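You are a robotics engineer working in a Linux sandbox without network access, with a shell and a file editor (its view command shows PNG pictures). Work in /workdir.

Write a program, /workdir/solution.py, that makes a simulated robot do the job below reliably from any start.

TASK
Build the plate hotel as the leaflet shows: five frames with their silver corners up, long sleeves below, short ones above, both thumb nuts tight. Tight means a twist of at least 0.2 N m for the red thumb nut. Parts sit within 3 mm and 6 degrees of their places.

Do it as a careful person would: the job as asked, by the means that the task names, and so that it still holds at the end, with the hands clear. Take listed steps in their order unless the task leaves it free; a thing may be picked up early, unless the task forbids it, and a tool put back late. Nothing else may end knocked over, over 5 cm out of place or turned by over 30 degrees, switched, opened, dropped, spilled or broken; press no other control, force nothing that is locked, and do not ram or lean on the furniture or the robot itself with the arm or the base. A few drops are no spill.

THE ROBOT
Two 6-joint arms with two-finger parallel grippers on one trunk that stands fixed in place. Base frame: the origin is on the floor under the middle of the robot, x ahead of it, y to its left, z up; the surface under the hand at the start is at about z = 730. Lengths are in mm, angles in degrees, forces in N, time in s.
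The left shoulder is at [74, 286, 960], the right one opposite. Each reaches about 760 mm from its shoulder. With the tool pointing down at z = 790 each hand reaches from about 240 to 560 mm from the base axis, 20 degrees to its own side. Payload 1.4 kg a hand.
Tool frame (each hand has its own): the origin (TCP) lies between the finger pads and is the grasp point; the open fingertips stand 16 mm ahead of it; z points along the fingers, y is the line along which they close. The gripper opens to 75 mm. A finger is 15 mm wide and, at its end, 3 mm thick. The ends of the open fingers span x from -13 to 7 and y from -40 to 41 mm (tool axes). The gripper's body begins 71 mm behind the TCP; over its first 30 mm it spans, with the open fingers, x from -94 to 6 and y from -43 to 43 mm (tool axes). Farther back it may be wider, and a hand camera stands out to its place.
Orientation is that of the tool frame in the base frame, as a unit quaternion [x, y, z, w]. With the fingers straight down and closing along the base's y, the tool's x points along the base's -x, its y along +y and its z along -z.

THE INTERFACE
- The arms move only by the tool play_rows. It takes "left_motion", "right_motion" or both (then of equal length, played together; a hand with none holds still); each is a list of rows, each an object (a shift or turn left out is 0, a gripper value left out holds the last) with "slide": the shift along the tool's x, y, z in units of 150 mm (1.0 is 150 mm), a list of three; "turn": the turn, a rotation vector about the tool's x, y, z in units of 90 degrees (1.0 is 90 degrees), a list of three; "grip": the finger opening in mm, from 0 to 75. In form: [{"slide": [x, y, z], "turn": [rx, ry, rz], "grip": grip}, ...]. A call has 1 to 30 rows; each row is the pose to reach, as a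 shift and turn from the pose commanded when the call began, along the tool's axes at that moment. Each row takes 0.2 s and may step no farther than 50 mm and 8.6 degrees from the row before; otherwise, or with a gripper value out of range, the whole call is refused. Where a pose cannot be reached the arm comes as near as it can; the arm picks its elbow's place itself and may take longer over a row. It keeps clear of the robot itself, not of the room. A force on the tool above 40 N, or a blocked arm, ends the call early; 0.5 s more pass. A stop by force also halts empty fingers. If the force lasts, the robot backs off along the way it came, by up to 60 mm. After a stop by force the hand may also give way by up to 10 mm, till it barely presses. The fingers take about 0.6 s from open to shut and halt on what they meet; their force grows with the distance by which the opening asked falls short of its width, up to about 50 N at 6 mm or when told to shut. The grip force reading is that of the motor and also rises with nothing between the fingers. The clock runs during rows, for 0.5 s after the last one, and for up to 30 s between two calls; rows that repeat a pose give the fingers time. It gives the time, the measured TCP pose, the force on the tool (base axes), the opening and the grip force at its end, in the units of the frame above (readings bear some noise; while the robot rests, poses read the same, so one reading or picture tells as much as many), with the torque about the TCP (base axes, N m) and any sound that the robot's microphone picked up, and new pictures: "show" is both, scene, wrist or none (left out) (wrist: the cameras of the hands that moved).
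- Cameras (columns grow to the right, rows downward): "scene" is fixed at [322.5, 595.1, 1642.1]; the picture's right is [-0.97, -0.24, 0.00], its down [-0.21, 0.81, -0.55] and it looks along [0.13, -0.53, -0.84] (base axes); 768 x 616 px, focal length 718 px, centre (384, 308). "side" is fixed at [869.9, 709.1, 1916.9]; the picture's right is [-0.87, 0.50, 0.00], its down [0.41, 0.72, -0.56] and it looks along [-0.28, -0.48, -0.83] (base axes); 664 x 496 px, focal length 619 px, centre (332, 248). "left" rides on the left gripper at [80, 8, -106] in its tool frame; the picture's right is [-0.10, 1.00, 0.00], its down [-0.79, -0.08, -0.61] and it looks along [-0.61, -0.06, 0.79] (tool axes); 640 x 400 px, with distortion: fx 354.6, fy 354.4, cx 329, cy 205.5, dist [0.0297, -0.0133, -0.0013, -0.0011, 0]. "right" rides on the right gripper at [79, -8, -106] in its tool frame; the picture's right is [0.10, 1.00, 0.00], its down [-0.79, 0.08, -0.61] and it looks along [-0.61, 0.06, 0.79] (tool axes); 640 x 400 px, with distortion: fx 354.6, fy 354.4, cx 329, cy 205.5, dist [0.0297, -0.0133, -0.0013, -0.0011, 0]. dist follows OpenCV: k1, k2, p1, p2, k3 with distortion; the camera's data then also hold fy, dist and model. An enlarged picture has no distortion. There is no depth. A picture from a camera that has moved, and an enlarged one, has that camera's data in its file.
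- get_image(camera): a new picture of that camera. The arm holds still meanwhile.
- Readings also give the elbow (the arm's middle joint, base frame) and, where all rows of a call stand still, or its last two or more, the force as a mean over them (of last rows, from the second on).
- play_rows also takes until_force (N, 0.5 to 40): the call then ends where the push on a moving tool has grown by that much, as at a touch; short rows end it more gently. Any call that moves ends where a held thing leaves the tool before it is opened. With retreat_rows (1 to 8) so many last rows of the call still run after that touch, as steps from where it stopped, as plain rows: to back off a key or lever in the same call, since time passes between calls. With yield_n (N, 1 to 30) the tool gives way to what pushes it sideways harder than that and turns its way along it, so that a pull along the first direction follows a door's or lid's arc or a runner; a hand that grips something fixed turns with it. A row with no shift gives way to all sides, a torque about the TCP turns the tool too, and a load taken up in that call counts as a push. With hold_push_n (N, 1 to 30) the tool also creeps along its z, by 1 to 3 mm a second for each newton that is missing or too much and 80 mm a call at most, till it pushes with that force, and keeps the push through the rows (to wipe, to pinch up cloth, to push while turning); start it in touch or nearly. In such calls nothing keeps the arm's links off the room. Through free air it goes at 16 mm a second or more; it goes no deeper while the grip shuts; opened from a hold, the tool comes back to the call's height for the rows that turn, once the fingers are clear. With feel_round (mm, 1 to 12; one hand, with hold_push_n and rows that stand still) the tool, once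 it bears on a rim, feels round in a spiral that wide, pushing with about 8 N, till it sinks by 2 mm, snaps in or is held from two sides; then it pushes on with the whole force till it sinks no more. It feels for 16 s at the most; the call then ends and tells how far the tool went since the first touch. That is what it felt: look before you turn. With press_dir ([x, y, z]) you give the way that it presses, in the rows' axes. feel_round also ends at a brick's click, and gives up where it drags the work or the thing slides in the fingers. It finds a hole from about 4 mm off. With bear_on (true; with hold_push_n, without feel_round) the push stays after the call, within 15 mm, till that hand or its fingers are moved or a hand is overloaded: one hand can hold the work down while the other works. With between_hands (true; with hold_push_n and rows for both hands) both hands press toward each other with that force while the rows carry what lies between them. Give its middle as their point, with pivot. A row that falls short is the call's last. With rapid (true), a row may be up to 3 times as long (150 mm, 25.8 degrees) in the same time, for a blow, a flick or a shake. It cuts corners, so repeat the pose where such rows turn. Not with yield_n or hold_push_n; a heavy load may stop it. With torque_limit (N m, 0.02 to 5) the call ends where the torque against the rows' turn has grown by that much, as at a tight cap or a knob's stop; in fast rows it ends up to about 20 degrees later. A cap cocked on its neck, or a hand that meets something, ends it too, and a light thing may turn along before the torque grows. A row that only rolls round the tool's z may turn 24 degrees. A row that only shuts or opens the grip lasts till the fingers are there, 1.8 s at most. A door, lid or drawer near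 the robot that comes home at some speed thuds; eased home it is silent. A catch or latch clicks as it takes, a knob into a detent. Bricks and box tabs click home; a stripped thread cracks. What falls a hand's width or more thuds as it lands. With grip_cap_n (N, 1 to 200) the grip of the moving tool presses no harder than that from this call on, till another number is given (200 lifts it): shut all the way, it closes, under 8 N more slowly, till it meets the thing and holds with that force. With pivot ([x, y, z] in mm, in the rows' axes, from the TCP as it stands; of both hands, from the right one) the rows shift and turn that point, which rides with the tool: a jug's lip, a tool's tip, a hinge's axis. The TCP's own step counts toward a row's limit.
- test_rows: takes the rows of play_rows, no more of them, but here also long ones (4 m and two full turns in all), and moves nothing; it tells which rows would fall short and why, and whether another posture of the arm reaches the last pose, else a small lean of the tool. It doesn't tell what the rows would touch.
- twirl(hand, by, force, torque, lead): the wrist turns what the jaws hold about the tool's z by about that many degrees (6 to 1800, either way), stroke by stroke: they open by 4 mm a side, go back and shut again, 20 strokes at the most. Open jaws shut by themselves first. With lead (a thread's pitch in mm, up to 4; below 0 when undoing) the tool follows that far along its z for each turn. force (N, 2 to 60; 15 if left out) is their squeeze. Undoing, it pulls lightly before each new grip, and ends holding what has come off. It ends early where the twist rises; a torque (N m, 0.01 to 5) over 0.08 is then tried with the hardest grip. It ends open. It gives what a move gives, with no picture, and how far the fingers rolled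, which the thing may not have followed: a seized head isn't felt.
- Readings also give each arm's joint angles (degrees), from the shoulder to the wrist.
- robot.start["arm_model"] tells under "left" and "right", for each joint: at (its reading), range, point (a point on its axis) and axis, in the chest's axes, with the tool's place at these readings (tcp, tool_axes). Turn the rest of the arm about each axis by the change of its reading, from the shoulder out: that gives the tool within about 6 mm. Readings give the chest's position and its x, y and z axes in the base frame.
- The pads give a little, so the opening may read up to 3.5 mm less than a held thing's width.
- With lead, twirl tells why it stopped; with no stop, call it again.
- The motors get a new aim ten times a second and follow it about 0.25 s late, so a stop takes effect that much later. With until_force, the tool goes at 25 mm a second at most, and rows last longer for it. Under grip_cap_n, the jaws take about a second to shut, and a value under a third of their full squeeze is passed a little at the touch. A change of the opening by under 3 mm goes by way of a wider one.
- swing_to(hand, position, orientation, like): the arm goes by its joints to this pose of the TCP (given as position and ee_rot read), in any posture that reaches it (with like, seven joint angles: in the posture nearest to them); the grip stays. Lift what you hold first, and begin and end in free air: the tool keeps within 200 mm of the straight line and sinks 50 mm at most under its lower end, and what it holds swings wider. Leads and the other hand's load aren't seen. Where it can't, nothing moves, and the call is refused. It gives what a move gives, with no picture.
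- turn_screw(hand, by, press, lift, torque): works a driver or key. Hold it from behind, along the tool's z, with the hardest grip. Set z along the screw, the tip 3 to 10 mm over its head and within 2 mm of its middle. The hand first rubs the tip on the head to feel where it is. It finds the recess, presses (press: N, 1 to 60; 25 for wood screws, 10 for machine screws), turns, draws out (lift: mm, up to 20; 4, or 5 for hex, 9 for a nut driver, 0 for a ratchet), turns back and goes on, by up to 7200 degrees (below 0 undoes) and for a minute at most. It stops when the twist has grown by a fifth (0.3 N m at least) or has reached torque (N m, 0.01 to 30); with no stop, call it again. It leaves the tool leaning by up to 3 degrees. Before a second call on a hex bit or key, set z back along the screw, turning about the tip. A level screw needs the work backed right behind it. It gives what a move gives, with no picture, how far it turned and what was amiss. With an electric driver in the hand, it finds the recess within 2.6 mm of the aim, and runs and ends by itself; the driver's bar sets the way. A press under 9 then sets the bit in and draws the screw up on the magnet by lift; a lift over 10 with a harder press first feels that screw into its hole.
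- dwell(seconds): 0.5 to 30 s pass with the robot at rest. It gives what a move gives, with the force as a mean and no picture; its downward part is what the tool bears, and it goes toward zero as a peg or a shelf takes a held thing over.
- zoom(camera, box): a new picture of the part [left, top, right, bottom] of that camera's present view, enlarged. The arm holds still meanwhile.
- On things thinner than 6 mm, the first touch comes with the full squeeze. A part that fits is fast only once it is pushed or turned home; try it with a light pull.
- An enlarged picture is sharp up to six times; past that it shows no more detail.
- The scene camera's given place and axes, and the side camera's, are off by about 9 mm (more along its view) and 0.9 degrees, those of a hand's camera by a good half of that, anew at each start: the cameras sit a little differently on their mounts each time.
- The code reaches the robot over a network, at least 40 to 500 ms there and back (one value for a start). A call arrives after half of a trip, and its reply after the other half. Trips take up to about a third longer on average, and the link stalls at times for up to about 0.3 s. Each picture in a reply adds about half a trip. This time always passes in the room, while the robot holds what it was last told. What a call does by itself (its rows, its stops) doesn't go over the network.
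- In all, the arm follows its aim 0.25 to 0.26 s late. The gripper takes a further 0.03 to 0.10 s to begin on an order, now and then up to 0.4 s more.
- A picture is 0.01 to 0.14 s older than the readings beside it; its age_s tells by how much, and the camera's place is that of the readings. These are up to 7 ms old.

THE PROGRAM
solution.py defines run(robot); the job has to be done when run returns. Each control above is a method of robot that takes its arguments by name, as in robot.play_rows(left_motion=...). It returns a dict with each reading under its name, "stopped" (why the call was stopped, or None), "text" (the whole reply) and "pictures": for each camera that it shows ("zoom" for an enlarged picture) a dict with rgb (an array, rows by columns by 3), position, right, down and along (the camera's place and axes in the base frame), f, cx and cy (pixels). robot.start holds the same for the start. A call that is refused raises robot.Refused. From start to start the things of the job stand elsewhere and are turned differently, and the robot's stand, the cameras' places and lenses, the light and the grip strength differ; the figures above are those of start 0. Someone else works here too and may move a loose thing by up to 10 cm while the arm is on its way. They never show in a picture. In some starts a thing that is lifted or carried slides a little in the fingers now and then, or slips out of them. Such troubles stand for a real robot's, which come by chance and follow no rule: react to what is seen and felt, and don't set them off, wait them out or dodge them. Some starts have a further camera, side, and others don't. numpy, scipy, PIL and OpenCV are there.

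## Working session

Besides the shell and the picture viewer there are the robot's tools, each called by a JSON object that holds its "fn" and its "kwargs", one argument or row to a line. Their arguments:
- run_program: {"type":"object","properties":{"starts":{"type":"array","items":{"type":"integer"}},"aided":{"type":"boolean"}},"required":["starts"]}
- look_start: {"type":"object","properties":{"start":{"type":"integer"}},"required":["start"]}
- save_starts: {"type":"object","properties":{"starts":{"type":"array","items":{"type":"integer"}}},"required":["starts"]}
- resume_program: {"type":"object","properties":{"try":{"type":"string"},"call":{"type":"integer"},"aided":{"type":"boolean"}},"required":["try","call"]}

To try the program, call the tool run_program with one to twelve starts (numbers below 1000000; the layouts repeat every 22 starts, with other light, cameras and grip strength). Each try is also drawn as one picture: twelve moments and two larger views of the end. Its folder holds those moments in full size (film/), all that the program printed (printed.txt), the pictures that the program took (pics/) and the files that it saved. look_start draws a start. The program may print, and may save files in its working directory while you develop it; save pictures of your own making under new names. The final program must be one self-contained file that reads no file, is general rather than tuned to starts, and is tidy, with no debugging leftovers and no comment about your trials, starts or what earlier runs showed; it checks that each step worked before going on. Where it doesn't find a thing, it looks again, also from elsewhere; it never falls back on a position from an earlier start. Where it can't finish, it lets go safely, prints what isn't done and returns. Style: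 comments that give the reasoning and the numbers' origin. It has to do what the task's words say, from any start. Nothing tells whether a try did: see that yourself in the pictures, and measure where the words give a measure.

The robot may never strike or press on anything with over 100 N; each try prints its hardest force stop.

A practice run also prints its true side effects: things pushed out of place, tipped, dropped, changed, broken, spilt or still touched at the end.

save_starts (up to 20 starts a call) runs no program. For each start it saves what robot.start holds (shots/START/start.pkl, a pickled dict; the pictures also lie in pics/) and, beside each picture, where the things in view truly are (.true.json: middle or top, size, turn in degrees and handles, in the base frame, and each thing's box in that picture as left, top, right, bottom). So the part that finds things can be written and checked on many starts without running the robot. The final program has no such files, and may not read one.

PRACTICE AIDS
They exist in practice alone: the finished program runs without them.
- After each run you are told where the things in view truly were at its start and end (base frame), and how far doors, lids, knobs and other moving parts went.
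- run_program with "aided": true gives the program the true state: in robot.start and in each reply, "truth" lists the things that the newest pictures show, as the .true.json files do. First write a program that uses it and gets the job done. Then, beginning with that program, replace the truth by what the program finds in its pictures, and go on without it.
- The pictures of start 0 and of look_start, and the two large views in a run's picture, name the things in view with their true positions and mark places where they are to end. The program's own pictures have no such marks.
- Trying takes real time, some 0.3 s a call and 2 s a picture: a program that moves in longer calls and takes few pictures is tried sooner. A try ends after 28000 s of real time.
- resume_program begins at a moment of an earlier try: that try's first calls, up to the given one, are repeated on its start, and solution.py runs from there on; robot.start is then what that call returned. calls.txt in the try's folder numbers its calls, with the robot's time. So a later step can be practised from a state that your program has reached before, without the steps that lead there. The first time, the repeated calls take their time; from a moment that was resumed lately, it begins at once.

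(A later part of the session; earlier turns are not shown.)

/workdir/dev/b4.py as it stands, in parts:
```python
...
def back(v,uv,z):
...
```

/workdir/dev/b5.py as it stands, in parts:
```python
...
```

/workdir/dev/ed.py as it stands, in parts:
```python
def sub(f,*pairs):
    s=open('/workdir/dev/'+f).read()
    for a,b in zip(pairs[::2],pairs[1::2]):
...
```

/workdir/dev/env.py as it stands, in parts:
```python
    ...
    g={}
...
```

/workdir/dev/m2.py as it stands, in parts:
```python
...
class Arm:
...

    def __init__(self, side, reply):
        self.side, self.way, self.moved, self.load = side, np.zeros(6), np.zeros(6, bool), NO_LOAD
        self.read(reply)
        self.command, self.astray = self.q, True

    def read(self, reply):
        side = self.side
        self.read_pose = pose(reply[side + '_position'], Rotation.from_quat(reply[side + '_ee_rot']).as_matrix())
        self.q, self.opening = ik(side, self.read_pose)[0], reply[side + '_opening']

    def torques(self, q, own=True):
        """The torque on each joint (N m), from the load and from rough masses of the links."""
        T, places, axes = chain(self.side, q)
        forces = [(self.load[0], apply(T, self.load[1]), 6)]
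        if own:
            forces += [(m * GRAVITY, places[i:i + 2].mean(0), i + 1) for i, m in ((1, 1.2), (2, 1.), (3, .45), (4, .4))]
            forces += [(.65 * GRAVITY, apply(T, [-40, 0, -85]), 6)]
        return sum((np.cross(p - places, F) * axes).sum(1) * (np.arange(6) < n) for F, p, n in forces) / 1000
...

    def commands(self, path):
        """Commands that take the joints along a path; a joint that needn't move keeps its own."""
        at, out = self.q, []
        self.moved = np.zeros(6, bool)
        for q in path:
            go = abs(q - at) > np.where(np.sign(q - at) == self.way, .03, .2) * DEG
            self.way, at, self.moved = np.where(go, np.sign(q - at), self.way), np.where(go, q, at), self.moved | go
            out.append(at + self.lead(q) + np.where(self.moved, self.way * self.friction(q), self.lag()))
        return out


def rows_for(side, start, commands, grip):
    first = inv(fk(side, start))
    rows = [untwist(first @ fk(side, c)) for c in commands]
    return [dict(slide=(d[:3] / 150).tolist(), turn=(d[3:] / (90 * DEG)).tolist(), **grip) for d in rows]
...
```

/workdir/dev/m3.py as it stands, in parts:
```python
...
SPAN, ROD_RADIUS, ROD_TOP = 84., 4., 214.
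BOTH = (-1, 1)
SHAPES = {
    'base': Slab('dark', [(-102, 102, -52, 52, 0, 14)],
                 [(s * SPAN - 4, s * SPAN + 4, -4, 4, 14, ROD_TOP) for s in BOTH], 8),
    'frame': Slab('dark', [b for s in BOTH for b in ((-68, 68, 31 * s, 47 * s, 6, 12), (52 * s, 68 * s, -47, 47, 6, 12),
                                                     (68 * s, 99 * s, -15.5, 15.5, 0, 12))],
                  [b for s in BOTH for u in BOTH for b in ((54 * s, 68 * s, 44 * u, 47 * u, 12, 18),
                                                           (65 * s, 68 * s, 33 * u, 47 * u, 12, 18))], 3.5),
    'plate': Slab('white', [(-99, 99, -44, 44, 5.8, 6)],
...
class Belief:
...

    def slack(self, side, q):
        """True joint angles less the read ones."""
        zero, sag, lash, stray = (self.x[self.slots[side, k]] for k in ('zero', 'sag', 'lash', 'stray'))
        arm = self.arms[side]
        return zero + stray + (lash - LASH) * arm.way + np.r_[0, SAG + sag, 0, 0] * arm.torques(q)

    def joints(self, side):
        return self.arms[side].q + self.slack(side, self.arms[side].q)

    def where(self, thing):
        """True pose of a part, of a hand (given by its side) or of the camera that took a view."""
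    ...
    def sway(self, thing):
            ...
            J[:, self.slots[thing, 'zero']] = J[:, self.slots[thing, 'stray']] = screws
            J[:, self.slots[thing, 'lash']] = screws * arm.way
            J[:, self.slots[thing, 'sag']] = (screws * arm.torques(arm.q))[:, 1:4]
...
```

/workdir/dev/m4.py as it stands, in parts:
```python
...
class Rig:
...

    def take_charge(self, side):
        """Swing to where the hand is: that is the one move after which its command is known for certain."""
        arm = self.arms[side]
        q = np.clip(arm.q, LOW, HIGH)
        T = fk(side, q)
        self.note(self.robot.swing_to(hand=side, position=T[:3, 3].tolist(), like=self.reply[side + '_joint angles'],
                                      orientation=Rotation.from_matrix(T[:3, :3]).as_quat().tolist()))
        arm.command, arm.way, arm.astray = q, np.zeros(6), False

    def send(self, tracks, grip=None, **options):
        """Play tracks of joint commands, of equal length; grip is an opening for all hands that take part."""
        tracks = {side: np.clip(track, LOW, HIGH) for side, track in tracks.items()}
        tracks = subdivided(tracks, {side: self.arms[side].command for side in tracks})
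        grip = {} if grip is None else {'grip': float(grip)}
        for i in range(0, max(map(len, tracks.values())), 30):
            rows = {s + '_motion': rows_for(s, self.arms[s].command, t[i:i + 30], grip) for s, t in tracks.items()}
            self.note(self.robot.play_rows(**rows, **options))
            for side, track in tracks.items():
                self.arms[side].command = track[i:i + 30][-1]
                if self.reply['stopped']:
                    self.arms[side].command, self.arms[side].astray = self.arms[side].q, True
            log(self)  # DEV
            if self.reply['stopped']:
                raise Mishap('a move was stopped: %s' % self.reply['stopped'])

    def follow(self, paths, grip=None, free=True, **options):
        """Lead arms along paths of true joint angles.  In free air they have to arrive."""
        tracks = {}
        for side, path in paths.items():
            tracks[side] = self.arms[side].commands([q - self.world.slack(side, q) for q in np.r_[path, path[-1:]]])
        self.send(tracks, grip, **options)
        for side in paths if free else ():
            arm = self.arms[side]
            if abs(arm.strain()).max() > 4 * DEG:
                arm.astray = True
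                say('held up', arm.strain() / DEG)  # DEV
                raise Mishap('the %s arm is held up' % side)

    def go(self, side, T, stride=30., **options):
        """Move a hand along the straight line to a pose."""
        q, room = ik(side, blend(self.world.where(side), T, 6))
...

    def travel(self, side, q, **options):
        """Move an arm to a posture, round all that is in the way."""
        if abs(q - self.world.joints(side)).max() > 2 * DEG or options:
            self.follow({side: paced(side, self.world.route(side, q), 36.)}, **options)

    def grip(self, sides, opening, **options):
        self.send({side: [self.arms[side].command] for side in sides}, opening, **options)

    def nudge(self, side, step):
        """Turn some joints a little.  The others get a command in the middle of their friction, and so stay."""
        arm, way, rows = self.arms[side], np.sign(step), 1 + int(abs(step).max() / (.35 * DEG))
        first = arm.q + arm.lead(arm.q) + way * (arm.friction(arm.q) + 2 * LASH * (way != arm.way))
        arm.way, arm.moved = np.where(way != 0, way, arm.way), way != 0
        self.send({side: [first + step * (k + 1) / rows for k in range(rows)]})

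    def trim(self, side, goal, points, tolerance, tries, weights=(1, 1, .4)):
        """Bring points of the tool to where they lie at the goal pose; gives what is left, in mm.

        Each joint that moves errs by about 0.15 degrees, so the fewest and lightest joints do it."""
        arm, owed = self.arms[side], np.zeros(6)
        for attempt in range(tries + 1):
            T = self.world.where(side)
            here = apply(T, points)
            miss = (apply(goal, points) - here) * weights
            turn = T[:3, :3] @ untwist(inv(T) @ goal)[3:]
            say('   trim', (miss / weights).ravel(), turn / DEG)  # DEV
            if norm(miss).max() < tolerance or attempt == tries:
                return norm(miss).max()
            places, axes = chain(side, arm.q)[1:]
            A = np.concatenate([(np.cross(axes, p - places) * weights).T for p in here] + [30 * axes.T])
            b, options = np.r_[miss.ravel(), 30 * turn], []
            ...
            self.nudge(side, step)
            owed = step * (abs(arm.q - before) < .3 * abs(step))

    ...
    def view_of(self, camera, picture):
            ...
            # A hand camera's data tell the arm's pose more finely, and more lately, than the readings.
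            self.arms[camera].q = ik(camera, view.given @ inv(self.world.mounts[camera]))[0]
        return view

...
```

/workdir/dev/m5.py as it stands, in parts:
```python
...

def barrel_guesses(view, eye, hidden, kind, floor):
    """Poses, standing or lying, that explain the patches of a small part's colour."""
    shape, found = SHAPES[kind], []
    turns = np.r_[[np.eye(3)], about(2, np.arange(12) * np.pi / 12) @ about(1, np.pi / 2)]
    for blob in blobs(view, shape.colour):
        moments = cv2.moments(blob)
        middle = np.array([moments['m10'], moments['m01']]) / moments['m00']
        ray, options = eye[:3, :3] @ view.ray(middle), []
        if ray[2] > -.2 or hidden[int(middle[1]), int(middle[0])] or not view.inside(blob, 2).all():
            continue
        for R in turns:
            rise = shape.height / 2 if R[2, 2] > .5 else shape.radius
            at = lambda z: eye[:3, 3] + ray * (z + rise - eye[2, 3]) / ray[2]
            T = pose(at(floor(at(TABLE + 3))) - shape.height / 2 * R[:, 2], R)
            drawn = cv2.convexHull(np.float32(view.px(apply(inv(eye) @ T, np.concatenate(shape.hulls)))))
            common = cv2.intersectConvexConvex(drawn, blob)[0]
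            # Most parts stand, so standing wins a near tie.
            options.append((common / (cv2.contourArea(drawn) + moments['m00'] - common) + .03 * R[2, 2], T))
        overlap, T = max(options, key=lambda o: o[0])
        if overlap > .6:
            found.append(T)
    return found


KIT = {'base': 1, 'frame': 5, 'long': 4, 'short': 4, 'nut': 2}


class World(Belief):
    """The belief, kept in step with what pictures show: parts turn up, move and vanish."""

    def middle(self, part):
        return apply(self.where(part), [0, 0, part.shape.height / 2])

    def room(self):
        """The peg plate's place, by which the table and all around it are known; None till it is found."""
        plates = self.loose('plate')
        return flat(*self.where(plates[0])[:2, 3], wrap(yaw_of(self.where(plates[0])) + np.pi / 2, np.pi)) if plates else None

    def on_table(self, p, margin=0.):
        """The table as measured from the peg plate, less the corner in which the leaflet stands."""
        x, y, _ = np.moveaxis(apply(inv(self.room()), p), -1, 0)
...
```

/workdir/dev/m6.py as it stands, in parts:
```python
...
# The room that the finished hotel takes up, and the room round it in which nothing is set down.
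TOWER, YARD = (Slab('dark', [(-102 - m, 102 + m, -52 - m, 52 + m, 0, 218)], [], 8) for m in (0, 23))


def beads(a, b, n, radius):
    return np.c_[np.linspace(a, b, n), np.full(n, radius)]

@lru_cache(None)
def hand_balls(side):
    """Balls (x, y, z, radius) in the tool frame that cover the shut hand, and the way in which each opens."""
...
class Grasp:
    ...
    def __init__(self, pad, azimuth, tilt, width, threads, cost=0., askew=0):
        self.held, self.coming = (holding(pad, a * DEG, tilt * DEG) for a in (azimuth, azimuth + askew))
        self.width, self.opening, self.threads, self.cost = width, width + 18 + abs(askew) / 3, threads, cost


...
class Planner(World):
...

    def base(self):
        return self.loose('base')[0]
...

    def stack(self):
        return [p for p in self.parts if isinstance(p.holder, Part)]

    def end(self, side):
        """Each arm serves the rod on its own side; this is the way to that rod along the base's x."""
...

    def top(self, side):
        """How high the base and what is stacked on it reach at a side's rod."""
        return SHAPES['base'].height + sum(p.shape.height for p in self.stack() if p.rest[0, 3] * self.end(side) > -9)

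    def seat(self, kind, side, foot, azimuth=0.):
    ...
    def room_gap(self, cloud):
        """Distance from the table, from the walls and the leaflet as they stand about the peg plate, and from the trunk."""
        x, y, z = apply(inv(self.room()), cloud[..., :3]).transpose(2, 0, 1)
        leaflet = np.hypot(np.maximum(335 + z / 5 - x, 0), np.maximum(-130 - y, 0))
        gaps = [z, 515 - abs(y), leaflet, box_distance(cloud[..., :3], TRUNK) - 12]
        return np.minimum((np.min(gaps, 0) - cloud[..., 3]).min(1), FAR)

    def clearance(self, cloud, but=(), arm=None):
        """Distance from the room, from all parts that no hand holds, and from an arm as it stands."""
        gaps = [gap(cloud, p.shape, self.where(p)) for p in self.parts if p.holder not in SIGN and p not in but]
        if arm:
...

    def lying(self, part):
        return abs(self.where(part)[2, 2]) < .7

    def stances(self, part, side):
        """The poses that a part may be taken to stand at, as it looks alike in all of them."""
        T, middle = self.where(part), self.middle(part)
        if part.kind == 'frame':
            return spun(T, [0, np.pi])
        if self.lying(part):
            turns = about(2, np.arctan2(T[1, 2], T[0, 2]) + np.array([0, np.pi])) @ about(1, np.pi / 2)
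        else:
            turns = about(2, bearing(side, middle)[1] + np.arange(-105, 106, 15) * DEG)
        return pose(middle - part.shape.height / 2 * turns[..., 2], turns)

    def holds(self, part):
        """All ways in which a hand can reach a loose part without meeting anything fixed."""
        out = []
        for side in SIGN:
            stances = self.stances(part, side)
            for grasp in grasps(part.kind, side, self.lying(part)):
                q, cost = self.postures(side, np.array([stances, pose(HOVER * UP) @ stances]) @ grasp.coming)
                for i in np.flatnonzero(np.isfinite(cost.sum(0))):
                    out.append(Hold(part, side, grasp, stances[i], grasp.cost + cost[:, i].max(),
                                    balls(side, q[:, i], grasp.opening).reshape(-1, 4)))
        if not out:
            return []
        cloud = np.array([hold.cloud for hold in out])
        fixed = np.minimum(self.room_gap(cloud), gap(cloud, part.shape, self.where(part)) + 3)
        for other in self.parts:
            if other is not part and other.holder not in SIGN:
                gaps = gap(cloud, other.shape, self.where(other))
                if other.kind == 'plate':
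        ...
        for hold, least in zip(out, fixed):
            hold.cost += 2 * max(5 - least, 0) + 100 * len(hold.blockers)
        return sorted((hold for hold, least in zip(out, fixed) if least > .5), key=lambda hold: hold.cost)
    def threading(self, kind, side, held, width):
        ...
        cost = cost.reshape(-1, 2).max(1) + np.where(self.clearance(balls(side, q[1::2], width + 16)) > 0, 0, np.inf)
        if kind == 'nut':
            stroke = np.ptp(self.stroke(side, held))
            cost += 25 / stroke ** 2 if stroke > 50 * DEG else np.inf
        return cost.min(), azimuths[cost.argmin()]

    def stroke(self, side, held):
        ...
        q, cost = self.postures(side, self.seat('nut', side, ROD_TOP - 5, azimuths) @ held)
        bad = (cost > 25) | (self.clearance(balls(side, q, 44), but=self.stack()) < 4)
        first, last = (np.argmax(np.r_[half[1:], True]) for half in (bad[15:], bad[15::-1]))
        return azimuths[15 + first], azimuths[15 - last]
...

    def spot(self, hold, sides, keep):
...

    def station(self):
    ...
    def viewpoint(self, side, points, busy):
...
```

View /tmp/m.png

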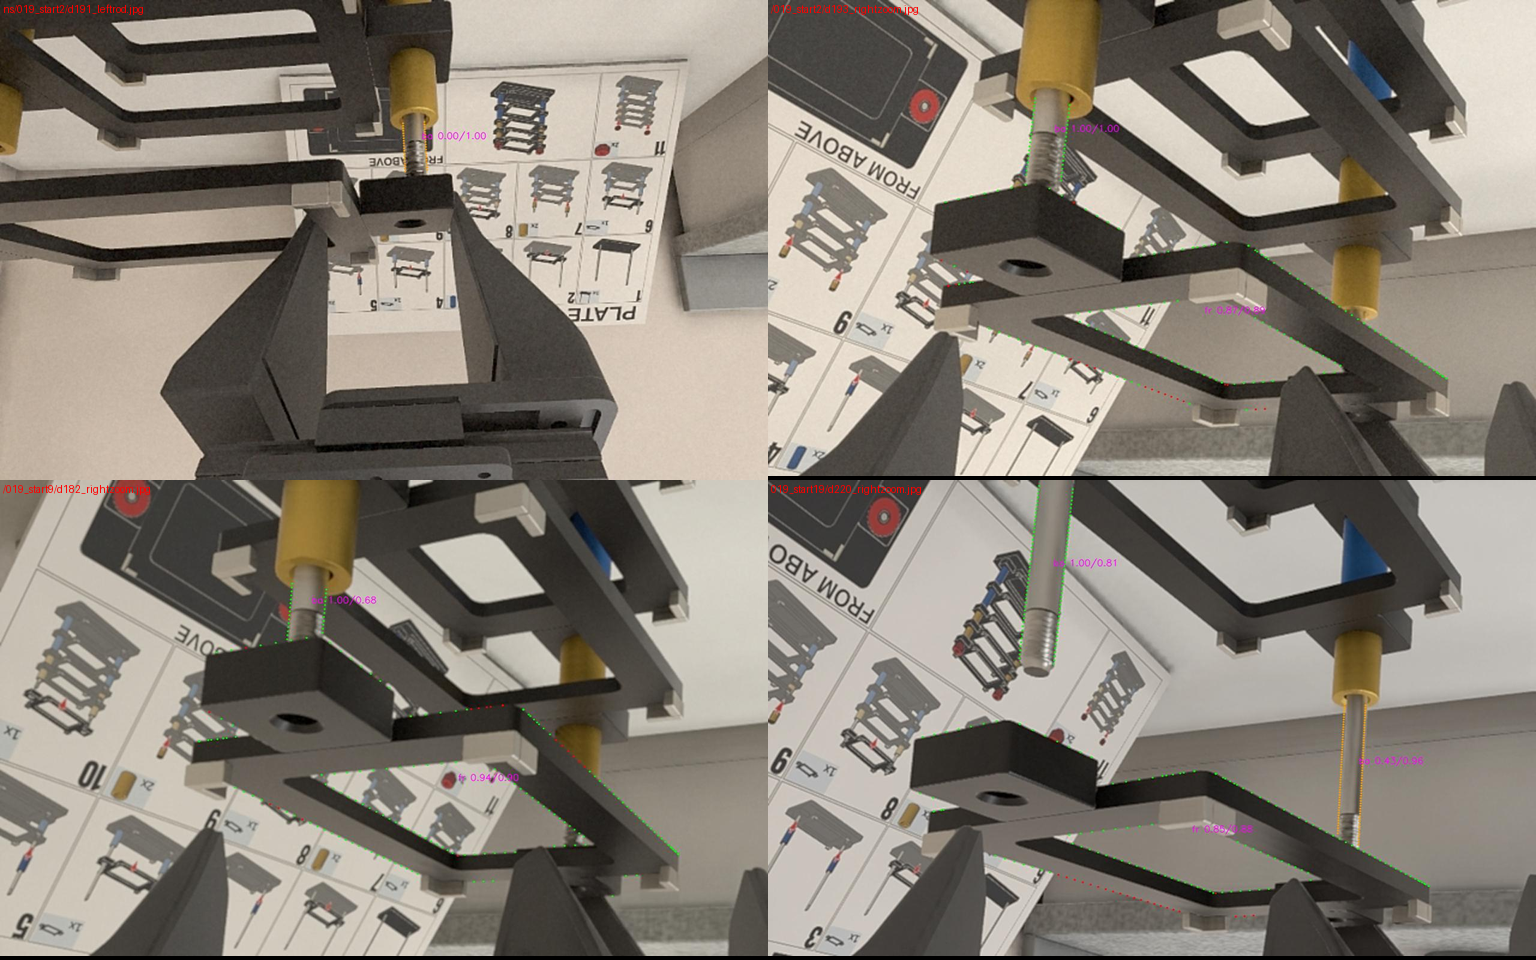

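```bash
cd /workdir; rm -f /tmp/m.png; python3 dev/mont.py /tmp/m.png 2 0.6 runs/019_start9/d113_*.jpg runs/019_start9/d115_*.jpg; cd dev;  python3 b5.py ../runs/019_start9 left 512 530 | cut -c1-220; python3 lay.py 9 | grep -i "short"
```

```text
513.9 75 q [-28.18  17.67  15.71  15.89  37.02  30.49] cmd-q [-0.06  0.57  0.51 -1.75  0.63 -1.07] lead [-0. -0. -0. -0. -0. -0.] [-1  1  1 -1  1 -1] [1.2, 0.9, 1.6] 
517.3 36 q [-30.88  14.06  45.13  38.07  38.18  92.58] cmd-q [ 0.01 -0.99  0.06 -0.52  0.92  0.15] lead [-0. -0. -0. -0. -0. -0.] [-1 -1  1  1  1  1] [2.1, -0.3, -0.7] 
519.9 36 q [-31.29  22.69  47.58  25.85  40.32  93.18] cmd-q [-0.11  1.16  0.14 -1.28 -0.94 -0.11] lead [-0. -0. -0. -0. -0. -0.] [-1  1  1 -1  1  1] [-0.9, 0.6, 5.1] 
521.8 36 q [-31.31  25.29  48.11  22.46  38.86  93.01] cmd-q [-0.1   0.6  -0.39 -0.2  -0.8  -1.07] lead [-0. -0. -0. -0. -0. -0.] [-1  1  1 -1 -1 -1] [0.6, 1.1, 0.7] 
523.2 36 q [-31.17  24.93  48.42  22.44  38.77  92.84] cmd-q [-0.13 -1.4  -0.3  -1.08 -1.07 -1.33] lead [-0. -0. -0. -0. -0. -0.] [-1 -1  1 -1 -1 -1] [1.3, -0.3, -0.9] 
524.9 36 q [-31.23  24.59  48.86  21.63  38.14  91.64] cmd-q [ 0.05 -1.17 -0.44 -1.16 -0.75 -1.07] lead [-0. -0. -0. -0. -0. -0.] [-1 -1  1 -1 -1 -1] [0.9, -0.9, -2.1] 
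526.5 23 q [-31.15  24.49  48.89  21.1   38.16  91.4 ] cmd-q [-0.02 -1.06 -0.47 -0.64 -0.76 -0.83] lead [-0. -0. -0. -0. -0. -0.] [-1 -1  1 -1 -1 -1] [1.9, -0.3, -0.8] 
527.6 48 q [-31.32  24.44  48.92  21.05  37.99  91.26] cmd-q [ 0.15 -1.02 -0.5  -0.58 -0.59 -0.69] lead [-0. -0. -0. -0. -0. -0.] [-1 -1  1 -1 -1 -1] [0.9, -0.3, -1.4] 
528.8 48 q [-31.32  24.44  48.92  21.05  37.99  91.26] cmd-q [ 0.15 -1.02 -0.5  -0.58 -0.59 -0.69] lead [-0. -0. -0. -0. -0. -0.] [-1 -1  1 -1 -1 -1] [1.1, -0.4, -0.8] 
9 base 454,6,837 y-90; long 552,-61,750 y6; long 315,80,756 y40; long 582,18,750 y32; long 323,-147,750 y-149; frame 539,243,739 y-85; frame 688,-276,739 y72; frame 405,304,739 y-86; frame 405,-220,739 y-89; frame 278,267,739 y-85; nut 590,-124,738 y159; nut 312,-202,738 y-153; short 367,-21,742 y-81; short 228,103,742 y135; short 259,-235,742 y166; short 597,-61,742 y-68
```

View /tmp/m.png

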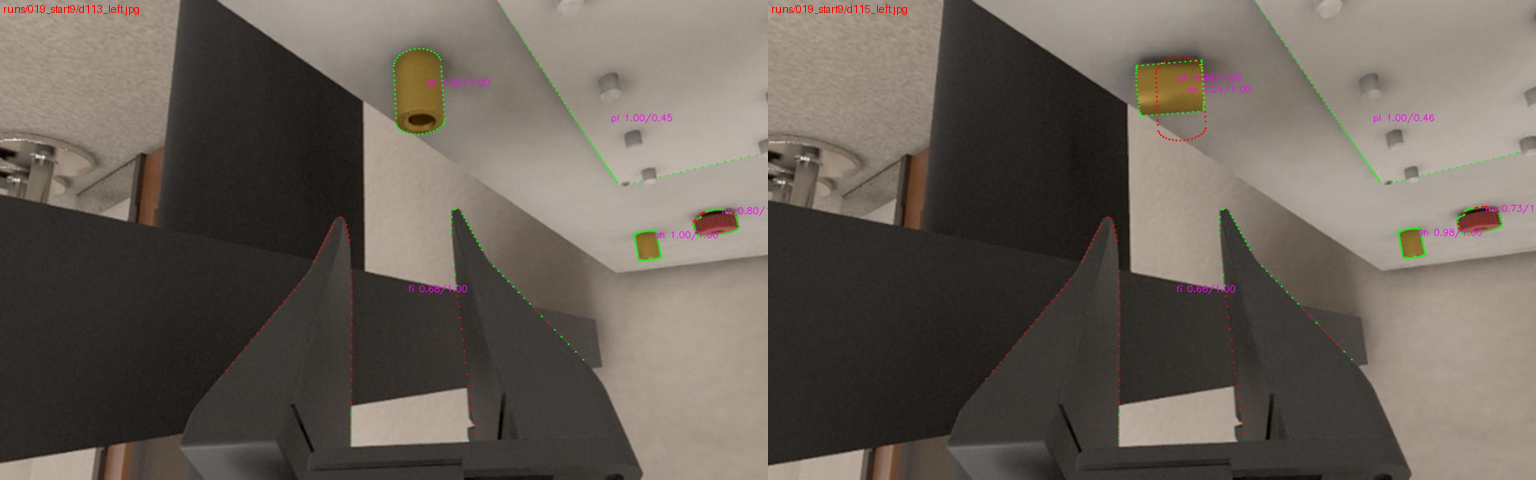

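```bash
cd /workdir/dev; cp -r /workdir/dev /workdir/dev_bak6 2>/dev/null; cat ed.py; cat env.py; python3 - <<'EOF'
import sys
sys.path.insert(0,'/workdir/dev')
from ed import *
between('m2.py','    def __init__(self, side, reply):','    def torques(self','''    def __init__(self, side, reply):
        self.side, self.load = side, NO_LOAD
        self.read(reply)
        self.command, self.astray = self.q, True
        self.way, self.moved = np.zeros(6), np.zeros(6, bool)
        self.play, self.passed = np.zeros(6), self.q

    def read(self, reply):
        side = self.side
        self.read_pose = pose(reply[side + '_position'], Rotation.from_quat(reply[side + '_ee_rot']).as_matrix())
        self.q, self.opening = ik(side, self.read_pose)[0], reply[side + '_opening']

    def pass_to(self, q):
        """Keep track of how far each joint's play is taken up, from -1 to 1, as it goes on to q without turning back."""
        self.play, self.passed = np.clip(self.play + (q - self.passed) / LASH.max(), -1, 1), q

''')
between('m2.py','    def commands(self, path):','def rows_for','''    def commands(self, path):
        """Commands that take the links along a path; a joint that needn't move keeps its own."""
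        at, own, out = self.q - LASH * self.play, self.q + self.lag(), []
        self.moved = np.zeros(6, bool)
        for q in path:
            way = np.sign(q - at)
            go = abs(q - at) > np.where(way == self.way, .03, .2) * DEG
            self.pass_to(np.where(go & self.moved & (way != self.way), at + LASH * self.way, self.passed))
            self.way, at, self.moved = np.where(go, way, self.way), np.where(go, q, at), self.moved | go
            out.append(self.lead(q) + np.where(self.moved, at + self.way * (self.friction(q) + LASH), own))
        return out


''')
between('m3.py','    def slack(self, side, q):','    def where(self','''    def slack(self, side, q):
        """True joint angles less the read ones, apart from the play."""
        zero, sag, stray = (self.x[self.slots[side, k]] for k in ('zero', 'sag', 'stray'))
        return zero + stray + np.r_[0, SAG + sag, 0, 0] * self.arms[side].torques(q)

    def joints(self, side):
        arm = self.arms[side]
        return arm.q + self.slack(side, arm.q) + (self.x[self.slots[side, 'lash']] - LASH) * arm.play

''')
sub('m3.py',"= screws * arm.way","= screws * arm.play")
between('m4.py','    def take_charge(self, side):','    def go(self','''    def take_charge(self, side):
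        """Swing to where the hand is: that is the one move after which its command is known for certain."""
        arm = self.arms[side]
        q = np.clip(arm.q + arm.lead(arm.q), LOW, HIGH)
        T = fk(side, q)
        try:
            self.note(self.robot.swing_to(hand=side, position=T[:3, 3].tolist(), like=self.reply[side + '_joint angles'],
                                          orientation=Rotation.from_matrix(T[:3, :3]).as_quat().tolist()))
        except self.robot.Refused:
            say('swing refused', side)  # DEV
            return
        arm.command, arm.way, arm.astray = q, np.zeros(6), bool(self.reply['stopped'])

    def send(self, tracks, grip=None, **options):
        """Play tracks of joint commands, of equal length; grip is an opening for all hands that take part."""
        tracks = {side: np.clip(track, LOW, HIGH) for side, track in tracks.items()}
        tracks = subdivided(tracks, {side: self.arms[side].command for side in tracks})
        grip = {} if grip is None else {'grip': float(grip)}
        for i in range(0, max(map(len, tracks.values())), 30):
            rows = {s + '_motion': rows_for(s, self.arms[s].command, t[i:i + 30], grip) for s, t in tracks.items()}
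            self.note(self.robot.play_rows(**rows, **options))
            for side, track in tracks.items():
                self.arms[side].command = track[i:i + 30][-1]
                self.arms[side].astray |= 'short by' in self.reply['text']
            log(self)  # DEV
            if self.reply['stopped']:
                # A stop sets the commands of both arms to about where they are.
                for arm in self.arms.values():
                    arm.command, arm.astray = arm.q, True
                raise Mishap(self.reply['stopped'])
        for arm in self.arms.values():
            arm.pass_to(arm.q)

    def follow(self, paths, grip=None, free=True, **options):
        """Lead arms along paths of true joint angles.  In free air they have to arrive."""
        tracks = {}
        for side, path in paths.items():
            tracks[side] = self.arms[side].commands([q - self.world.slack(side, q) for q in np.r_[path, path[-1:]]])
        self.send(tracks, grip, **options)
        for side in paths if free else ():
            arm = self.arms[side]
            if abs(arm.strain()).max() > 4 * DEG:
                arm.astray = True
                say('held up', arm.strain() / DEG)  # DEV
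                raise Mishap('the %s arm is held up' % side)

''')
between('m4.py','    def travel(self','    def trim(self','''    def travel(self, side, q, **options):
        """Move an arm to a posture, round all that is in the way."""
        if abs(q - self.world.joints(side)).max() > 2 * DEG or options:
            if self.arms[side].astray:
                self.take_charge(side)
            self.follow({side: paced(side, self.world.route(side, q), 36.)}, **options)

    def grip(self, sides, opening, **options):
        self.send({side: [self.arms[side].command] for side in sides}, opening, **options)

    def grips(self, side, width):
        """The pads give by up to 3.5 mm."""
        return -4.5 < self.arms[side].opening - width < 2

    def shut(self, sides, width, force=200):
        """Close on things of this width, and tell whether they are held.  Fingers that start late get more time."""
        for _ in range(3):
            self.grip(sides, 0, grip_cap_n=force)
            if all(self.arms[side].opening < width + 1 for side in sides):
                break
        return all(self.grips(side, width) for side in sides)

    def nudge(self, side, step):
        """Turn some joints a little.  The others get a command in the middle of their friction, and so stay."""
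        arm, way, rows = self.arms[side], np.sign(step), 1 + int(abs(step).max() / (.35 * DEG))
        first = arm.q + arm.lead(arm.q) + way * (arm.friction(arm.q) + LASH * (1 - way * arm.play))
        arm.way, arm.moved = np.where(way != 0, way, arm.way), way != 0
        self.send({side: [first + step * (k + 1) / rows for k in range(rows)]})

''')
sub('m4.py',"""            self.arms[camera].q = ik(camera, view.given @ inv(self.world.mounts[camera]))[0]
""","""            arm = self.arms[camera]
            arm.q = ik(camera, view.given @ inv(self.world.mounts[camera]))[0]
            arm.pass_to(arm.q)
""")
sub('m4.py',"owed = step * (abs(arm.q - before) < .3 * abs(step))","owed = step * (abs(arm.q - before) < .3 * abs(step))")
EOF
grep -n "way" m3.py | head
```

```text
def sub(f,*pairs):
    s=open('/workdir/dev/'+f).read()
    for a,b in zip(pairs[::2],pairs[1::2]):
        assert s.count(a)==1,(f,s.count(a),a)
        s=s.replace(a,b)
    open('/workdir/dev/'+f,'w').write(s)
def between(f,a,b,new):
    s=open('/workdir/dev/'+f).read()
    assert s.count(a)==1,(f,s.count(a),a)
    i=s.index(a);j=s.index(b,i+1) if b else len(s)
    open('/workdir/dev/'+f,'w').write(s[:i]+new+s[j:])
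import sys,pickle,json,glob,time
sys.path.insert(0,'/workdir/dev')
def build(*mods):
    g={}
    for m in mods: exec(compile(open('/workdir/dev/%s.py'%m).read(),m+'.py','exec'),g)
    return g
def start(n): return pickle.load(open('/workdir/shots/%d/start.pkl'%n,'rb'))
19:    """Where each ray from the eye through a point enters each box, as a share of the way; inf if it misses."""
251:    """Grid search along the three ways in which the outline is least sure; S is the pose's covariance."""
312:            away = np.r_[untwist(inv(T) @ self.T), bloom]
317:                step = np.linalg.solve(H + prior, J.T @ (w * (offset - bloom)) - prior @ away)
469:    def sway(self, thing):
480:            J = self.sway(thing.camera if thing.camera in SIGN else None)
483:            J = self.sway(thing.holder)
491:        return inv(self.where(view)) @ T, adjoint(inv(T)) @ (self.sway(part) - self.sway(view))
```

```bash
cd /workdir/dev; python3 - <<'EOF'
import sys
sys.path.insert(0,'/workdir/dev')
from ed import *
between('m5.py','def barrel_guesses',None,'''def barrel_guesses(view, eye, hidden, kind, floor):
    """Poses, standing or lying, that explain the patches of a small part's colour."""
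    shape, found = SHAPES[kind], []
    # A sleeve is alike at both ends; a nut may also lie the other way round, or on its head.
    turns = np.r_[[np.eye(3)], about(2, np.arange(12) * np.pi / 12) @ about(1, np.pi / 2)]
    turns = np.r_[turns, turns @ about(0, np.pi)] if kind == 'nut' else turns
    for blob in blobs(view, shape.colour):
        moments = cv2.moments(blob)
        middle = np.array([moments['m10'], moments['m01']]) / moments['m00']
        ray, options = eye[:3, :3] @ view.ray(middle), []
        if ray[2] > -.2 or hidden[int(middle[1]), int(middle[0])] or not view.inside(blob, 2).all():
            continue
        for R in turns:
            rise = shape.height / 2 if abs(R[2, 2]) > .5 else shape.radius
            at = lambda z: eye[:3, 3] + ray * (z + rise - eye[2, 3]) / ray[2]
            T = pose(at(floor(at(TABLE + 3))) - shape.height / 2 * R[:, 2], R)
            drawn = cv2.convexHull(np.float32(view.px(apply(inv(eye) @ T, np.concatenate(shape.hulls)))))
            common = cv2.intersectConvexConvex(drawn, blob)[0]
            # Most parts stand, so standing wins a near tie.
            options.append((common / (cv2.contourArea(drawn) + moments['m00'] - common) + .03 * (R[2, 2] > .5), T))
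        overlap, T = max(options, key=lambda o: o[0])
        if overlap > .6:
            found.append(T)
    return found


KIT = {'base': 1, 'frame': 5, 'long': 4, 'short': 4, 'nut': 2}
SINGLE = ('plate', 'base')


class World(Belief):
    """The belief, kept in step with what pictures show: parts turn up, move and vanish."""

    def __init__(self, arms):
        super().__init__(arms)
        self.fallen = set()

    def middle(self, part):
        return apply(self.where(part), [0, 0, part.shape.height / 2])

    def missing(self):
        """The kinds of which fewer are known than there should be."""
        return [kind for kind, count in {'plate': 1, **KIT}.items() if sum(p.kind == kind for p in self.parts) < count]

    def room(self):
        """The peg plate's place, by which the table and all around it are known; None till it is found."""
        plates = self.loose('plate')
        return flat(*self.where(plates[0])[:2, 3], wrap(yaw_of(self.where(plates[0])) + np.pi / 2, np.pi)) if plates else None

    def on_table(self, p, margin=0.):
        """The table as measured from the peg plate, less the corner in which the leaflet stands."""
        x, y, _ = np.moveaxis(apply(inv(self.room()), p), -1, 0)
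        return (x > margin - 125) & (abs(y) < 490 - margin) & (x < np.where(y > -130 - margin, 335, 500) - margin)

    def floor(self, p):
        """Height of what lies under a point: the table, or the top of a flat thing."""
        return max([TABLE] + [TABLE + part.shape.height for part in self.loose(*SINGLE)
                              if (abs(apply(inv(self.where(part)), p)[:2]) < part.shape.bounds[:2, 1]).all()])

    def survey(self, view):
        """Measure all parts in a view, and look for new ones.  Gives the parts that it showed."""
        eye, seen = self.where(view), []
        # Large near parts go first: they set the camera's pose right for the small ones.
        for part in sorted(self.parts, key=lambda p: (p.shape.colour != 'dark', norm(self.middle(p) - eye[:3, 3]))):
            if part.holder is None or part.holder in SIGN:
                fit = self.see(view, part)
                if fit.taken:
                    seen.append(part)
                    part.votes = min(part.votes + 1, 2)
                elif fit.share > .6 and seen and part.holder is None:
                    part.votes = max(part.votes - 1, 0)
        for kind in ('plate', *KIT):
            if kind not in SINGLE or not any(p in seen or p.votes == 2 for p in self.loose(kind)):
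                seen += self.discover(view, kind, seen)
        self.parts = [p for p in self.parts if p.votes > 0 or p.kind in SINGLE]
        return seen

    def discover(self, view, kind, seen):
        """Add the parts of a kind that a view shows besides those seen; each replaces what was thought to be there."""
        eye, found, small = self.where(view), [], isinstance(SHAPES[kind], Barrel)
        known = [p for p in self.parts if p.kind != 'plate' and (p in seen or p.holder is not None)]
        hidden = np.isfinite(self.depths(view, [p for p in known if p.shape.colour == SHAPES[kind].colour]))
        # A part that has fallen may have come to rest on another, higher and aslant.
        up, tilt = (6, 4) if kind in self.fallen else (1.5, 1.5) if small else (.1, .05)

        def replaced(old, T):
            if old in known + found or old.kind in SINGLE:
                return old.kind == kind and kind in SINGLE
            return isinstance(old.shape, Barrel) == small and norm(self.middle(old) - T[:3, 3]) < (20 if small else 70)

        for T in barrel_guesses(view, eye, hidden, kind, self.floor) if small else flat_guesses(view, eye, hidden, kind):
            if self.room() is not None and not self.on_table(T[:3, 3], -25):
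                continue
            part, before = Part(kind), self.parts
            self.parts = [old for old in before if not replaced(old, T)]
            self.put(part, T, (40, up, 10, tilt))
            if not self.see(view, part, .72, self.doubt(part, 4, max(up, 1), 4, max(tilt, 1))).taken:
                self.parts = before
            elif kind in SINGLE:
                self.restack(part)
                return [part]
            else:
                found.append(part)
        return found

    def restack(self, base):
        """What was stacked on a base that has been found anew goes with it, each part on the rod that it was on."""
        for part in self.stack() if base.kind == 'base' else ():
            if self.where(base)[:3, 0] @ self.where(part.holder)[:3, 0] < 0:
                part.rest = pose(R=about(2, np.pi)) @ part.rest
            part.holder = base

    def stack(self):
        return [p for p in self.parts if isinstance(p.holder, Part)]

    def turned_over(self, view, part):
        """Whether a view fits a part clearly better the other way up; if so, that is believed from now on."""
        T, hidden = self.relation(view, part)[0], self.cover(view, part)
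        over = pose([0, 0, part.shape.bounds[2, 1]], about(0, np.pi))
        same, other = (Fit(view, part.shape, T @ turn, self.doubt(part, 3, 1.5, 2, 1.5), hidden, True).good
                       for turn in (np.eye(4), over))
        say('  way up', part.kind, same, other)  # DEV
        if other > same + .06:
            self.put(part, self.where(part) @ over, (5, 2, 2, 2))
        return other > same + .06
''')
EOF
python3 - <<'EOF'
import sys
sys.path.insert(0,'/workdir/dev')
from ed import *
sub('m6.py',"""TOWER, YARD = (Slab('dark', [(-102 - m, 102 + m, -52 - m, 52 + m, 0, 218)], [], 8) for m in (0, 23))
""","""TOWER, YARD = (Slab('dark', [(-102 - m, 102 + m, -52 - m, 52 + m, 0, 218)], [], 8) for m in (0, 23))
# A stacked frame together with the space under it, which no hand is to enter.
STOREY = Slab('dark', [(-68, 68, -47, 47, -40, 12), (-99, 99, -15.5, 15.5, -40, 12)], SILVER_CORNERS, 8)
""")
sub('m3.py',"""BOTH = (-1, 1)
SHAPES""","""BOTH = (-1, 1)
SILVER_CORNERS = [b for s in BOTH for u in BOTH for b in ((54 * s, 68 * s, 44 * u, 47 * u, 12, 18),
                                                          (65 * s, 68 * s, 33 * u, 47 * u, 12, 18))]
SHAPES""","""(68 * s, 99 * s, -15.5, 15.5, 0, 12))],
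                  [b for s in BOTH for u in BOTH for b in ((54 * s, 68 * s, 44 * u, 47 * u, 12, 18),
                                                           (65 * s, 68 * s, 33 * u, 47 * u, 12, 18))], 3.5),""",
"""(68 * s, 99 * s, -15.5, 15.5, 0, 12))], SILVER_CORNERS, 3.5),""")
between('m6.py','@lru_cache(None)\ndef grasps','    def base(self):','''def pitch_of(T):
    """How a part at T rests, as its turn about its own y: 0 upright, 90 or 270 lying, 180 on its head."""
    return round(np.arctan2(-T[2, 0], T[2, 2]) / (90 * DEG)) % 4 * 90


@lru_cache(None)
def grasps(kind, side, pitch):
    """A tilted hand reaches farther and can follow a part farther down its rod, but its camera hangs lower."""
    if kind == 'frame':
        # Across an ear and the short bar behind it, a frame can't droop and the rod passes between the
        # fingers.  The other grasps only serve to fetch it; one that comes askew turns the frame as it shuts.
        spots = [((75.5, 0, 11), 47, a) for a in (-90, 90)] + [
            ((x, y, z), width, a) for x, y, z, width in ((-38, 39, 10, 16), (0, 39, 10, 16), (38, 39, 10, 16), (86, 0, 8, 31))
            for a in (0, 180)]
        return [Grasp(pad, azimuth, tilt, width, azimuth == -90 * SIGN[side] and not askew,
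                      abs(tilt - 38) / 3 + abs(askew) + (width != 47) * abs(pad[0]) / 4, askew)
                for pad, width, azimuth in spots for tilt in (22, 28, 34, 40, 45, 50) for askew in (0, -16, 16)
                if (tilt > 40 or not askew) and pitch == 0]
    width, height = 2 * SHAPES[kind].radius, {'long': 28, 'short': 15, 'nut': 13}[kind]
    if pitch == 0:
        # At the very end of its reach the hand takes a sleeve by its top, with the very tips.
        return [Grasp((0, 0, height), 0, tilt, width, True, abs(tilt - 37) / 2) for tilt in (15, 22, 28, 33, 38, 44, 50, 56)] + [
            Grasp((-2, 0, SHAPES[kind].height - 4), 0, tilt, width, False, tilt / 2) for tilt in (54, 58, 61)]
    if kind != 'nut':
        return [Grasp((0, 0, height), 0, tilt, width, tilt <= 100, abs(tilt - 75) / 3) for tilt in range(60, 141, 10)]
    # At the table a hand can tilt from -38 to 54 degrees, which is just enough to give a nut a quarter turn.
    return [Grasp((0, 0, 5.5 if pitch == 180 else 11.5), 0, pitch + tilt, width, False) for tilt in (-38, -35, 0, 30, 52, 55)]


class Hold:
    """One way to take a part that stands at `stance`: its cost, the arm's balls, the parts in the way."""

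    def __init__(self, part, side, grasp, stance, cost, cloud):
        self.part, self.side, self.grasp, self.stance, self.cost, self.cloud = part, side, grasp, stance, cost, cloud
        self.pose, self.blockers, self.shut_in = stance @ grasp.coming, [], False

    def resembles(self, other):
        apart = self.pose - other.pose
        return self.side == other.side and norm(apart[:3, 3]) < 25 and abs(apart[:3, :3]).max() < .2

    def can_rest(self, pitch):
        """Whether the hand's tilt allows it to set the part down at this pitch."""
        return -39 * DEG < wrap(self.grasp.tilt - pitch * DEG) < 62 * DEG


class Planner(World):
    """Chooses grasps, places, viewpoints and ways by reach and by clearance."""

    def __init__(self, arms):
        super().__init__(arms)
        self.failed_holds, self.failed_views = [], []

''')
sub('m6.py',"""        self.width, self.opening, self.threads, self.cost = width, width + 18 + abs(askew) / 3, threads, cost
""","""        self.width, self.opening = width, width + 18 + abs(askew) / 3
        self.tilt, self.threads, self.cost = tilt * DEG, threads, cost
""",
"""    def stack(self):
        return [p for p in self.parts if isinstance(p.holder, Part)]

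""","""    def solid(self, part):
        """A part as an obstacle: a shape and its pose."""
        return STOREY if part.kind == 'frame' and part in self.stack() else part.shape, self.where(part)

""",
"""    def top(self, side):
        \"\"\"How high the base and what is stacked on it reach at a side's rod.\"\"\"
        return SHAPES['base'].height + sum(p.shape.height for p in self.stack() if p.rest[0, 3] * self.end(side) > -9)
""","""    def threaded(self, side):
        return [p for p in self.stack() if p.rest[0, 3] * self.end(side) > -9]

    def top(self, side):
        \"\"\"How high the base and what is stacked on it reach at a side's rod.\"\"\"
        return SHAPES['base'].height + sum(p.shape.height for p in self.threaded(side))
""",
"""        x, y, z = apply(inv(self.room()), cloud[..., :3]).transpose(2, 0, 1)
        leaflet = np.hypot(np.maximum(335 + z / 5 - x, 0), np.maximum(-130 - y, 0))
        gaps = [z, 515 - abs(y), leaflet, box_distance(cloud[..., :3], TRUNK) - 12]
""","""        gaps = [cloud[..., 2] - TABLE, box_distance(cloud[..., :3], TRUNK) - 12]
        if self.room() is not None:
            x, y, z = apply(inv(self.room()), cloud[..., :3]).transpose(2, 0, 1)
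            gaps += [515 - abs(y), np.hypot(np.maximum(335 + z / 5 - x, 0), np.maximum(-130 - y, 0))]
""",
"gaps = [gap(cloud, p.shape, self.where(p)) for p in self.parts if p.holder not in SIGN","gaps = [gap(cloud, *self.solid(p)) for p in self.parts if p.holder not in SIGN",
"gaps = gap(cloud, other.shape, self.where(other))","gaps = gap(cloud, *self.solid(other))")
between('m6.py','    def lying(self, part):','        if not out:','''    def stances(self, part, side):
        """The poses that a part may be taken to stand at, as it looks alike in all of them."""
        T, middle = self.where(part), self.middle(part)
        if part.kind == 'frame':
            return T @ pose(R=about(2, np.array([0, np.pi])))
        if abs(T[2, 2]) < .7:
            turn = about(2, np.arctan2(T[1, 2], T[0, 2])) @ about(1, np.pi / 2)
            turns = np.array([turn, turn @ about(2 if part.kind == 'nut' else 0, np.pi)])
        else:
            turns = about(2, bearing(side, middle)[1] + np.arange(-105, 106, 15) * DEG) @ about(1, np.pi * (T[2, 2] < 0))
        return pose(middle - part.shape.height / 2 * turns[..., 2], turns)

    def holds(self, part):
        """All ways in which a hand can reach a loose part without meeting anything fixed."""
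        out = []
        for side in SIGN:
            every = self.stances(part, side)
            for pitch in set(map(pitch_of, every)):
                stances = every[[pitch_of(T) == pitch for T in every]]
                for grasp in grasps(part.kind, side, pitch):
                    q, cost = self.postures(side, np.array([stances, pose(HOVER * UP) @ stances]) @ grasp.coming)
                    for i in np.flatnonzero(np.isfinite(cost.sum(0))):
                        out.append(Hold(part, side, grasp, stances[i], grasp.cost + cost[:, i].max(),
                                        balls(side, q[:, i], grasp.opening).reshape(-1, 4)))
''')
sub('m6.py',"hold.cost += 2 * max(5 - least, 0) + 100 * len(hold.blockers)","hold.cost += 2 * max(5 - least, 0) + 100 * len(hold.blockers) + 40 * sum(map(hold.resembles, self.failed_holds))",
"""        if kind == 'nut':
            stroke = np.ptp(self.stroke(side, held))
            cost += 25 / stroke ** 2 if stroke > 50 * DEG else np.inf
""","",
"""        bad = (cost > 25) | (self.clearance(balls(side, q, 44), but=self.stack()) < 4)
""","""        nuts = [p for p in self.stack() if p.kind == 'nut']
        bad = (cost > 25) | (self.clearance(balls(side, q, 44), but=nuts) < 4)
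""")
between('m6.py','    def spot(self, hold','    def station(self):','''    def handy(self, part, sides):
        """Whether one of the sides can take a part and thread it, or any hand can stand a lying nut up."""
        if part.kind == 'nut' and pitch_of(self.where(part)):
            return any(hold.can_rest(0) and hold.cost < 60 for hold in self.fetching(part))
        return min(self.best_hold(part, side)[0] for side in sides) < 90

    def spot(self, hold, pitch, sides, keep):
        """A free place at which this hold can set its part down at a pitch, and at which it is handy for the sides.

        `keep` lists further shapes, with their poses, that it has to stay clear of."""
        part, side, lying = hold.part, hold.side, pitch % 180
        rise = part.shape.radius if lying else part.shape.height / 2
        grid = np.stack(np.meshgrid(np.arange(220, 640, 20.), np.arange(-480, 481, 20.), TABLE + rise), -1).reshape(-1, 3)
        poses = pose(grid[self.on_table(grid, 25), None], about(2, np.arange(24) * 15 * DEG) @ about(1, pitch * DEG))
        poses = poses.reshape(-1, 4, 4) @ pose(-part.shape.height / 2 * UP)
        q, cost = self.postures(side, poses @ hold.grasp.held)
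        cost += self.postures(side, pose(HOVER * UP) @ poses @ hold.grasp.held)[1] / 4
        # A part is easiest to take some 420 mm from the shoulder, a frame across the arm, a lying sleeve along it.
        for served in sides:
            distance, direction = bearing(served, poses[:, :3, 3])
            axis = poses[:, :2, 2 if lying else 1]
            askew = abs(wrap(np.arctan2(axis[:, 1], axis[:, 0]) - direction, np.pi)) / DEG
            cost += (abs(distance - 420) / 5 + askew / 3 * bool(lying or part.kind == 'frame')) / len(sides)
        cost += norm(poses[:, :3, 3] - hold.stance[:3, 3]) / 40
        poses, q, cost = (a[np.isfinite(cost)] for a in (poses, q, cost))
        skin = spread(part.shape.skin, poses)
        others = keep + [(p.shape, self.where(p)) for p in self.parts if p.holder is None and p is not part]
        free = np.min([gap(skin, *other) for other in others], 0)
        cost += (FAR - free) + np.where((free > 14) & self.on_table(skin[..., :3], 15).all(1), 0, np.inf)
        order = np.argsort(cost)[:min(np.isfinite(cost).sum(), 600)]
        order = order[self.clearance(balls(side, q[order], hold.grasp.opening), but=[part]) > .5]
        # Places that differ little from one that has been tried are passed over.
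        was, tried = part.rest, []
        axis = 0 if part.kind == 'frame' else 2
        try:
            for T in poses[order]:
                if len(tried) < 30 and not any(norm((T - old)[:3, 3]) < 30 and norm((T - old)[:3, axis]) < .5 for old in tried):
                    part.rest = T @ inv(twist(self.x[self.slots[part]]))
                    if self.handy(part, sides):
                        return T
                    tried.append(T)
        finally:
            part.rest = was
        return None

''')
sub('m6.py',"""        cost += 80 * (1 - shown.mean(1))
""","""        cost += 80 * (1 - shown.mean(1)) + 30 * sum(norm(eyes - eye) < 90 for eye in self.failed_views)
""")
EOF
grep -n "spun\|lying(" m6.py m7.py
```

```text
m6.py:86:def spun(T, angles):
m6.py:227:    def lying(self, part):
m6.py:234:            return spun(T, [0, np.pi])
m6.py:235:        if self.lying(part):
m6.py:246:            for grasp in grasps(part.kind, side, self.lying(part)):
m6.py:316:        rise = part.shape.radius if self.lying(part) else part.shape.height / 2
m6.py:324:            axis = poses[:, :2, 2 if self.lying(part) else 1]
m6.py:326:            cost += (abs(distance - 420) / 5 + askew / 3 * (self.lying(part) or part.kind == 'frame')) / len(sides)  File "<stdin>", line 77
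    ""","""    def solid(self, part):
        ^^^^^^^^^^^^^^^^^^^^^^^^^^^^^
SyntaxError: invalid syntax. Perhaps you forgot a comma?
```

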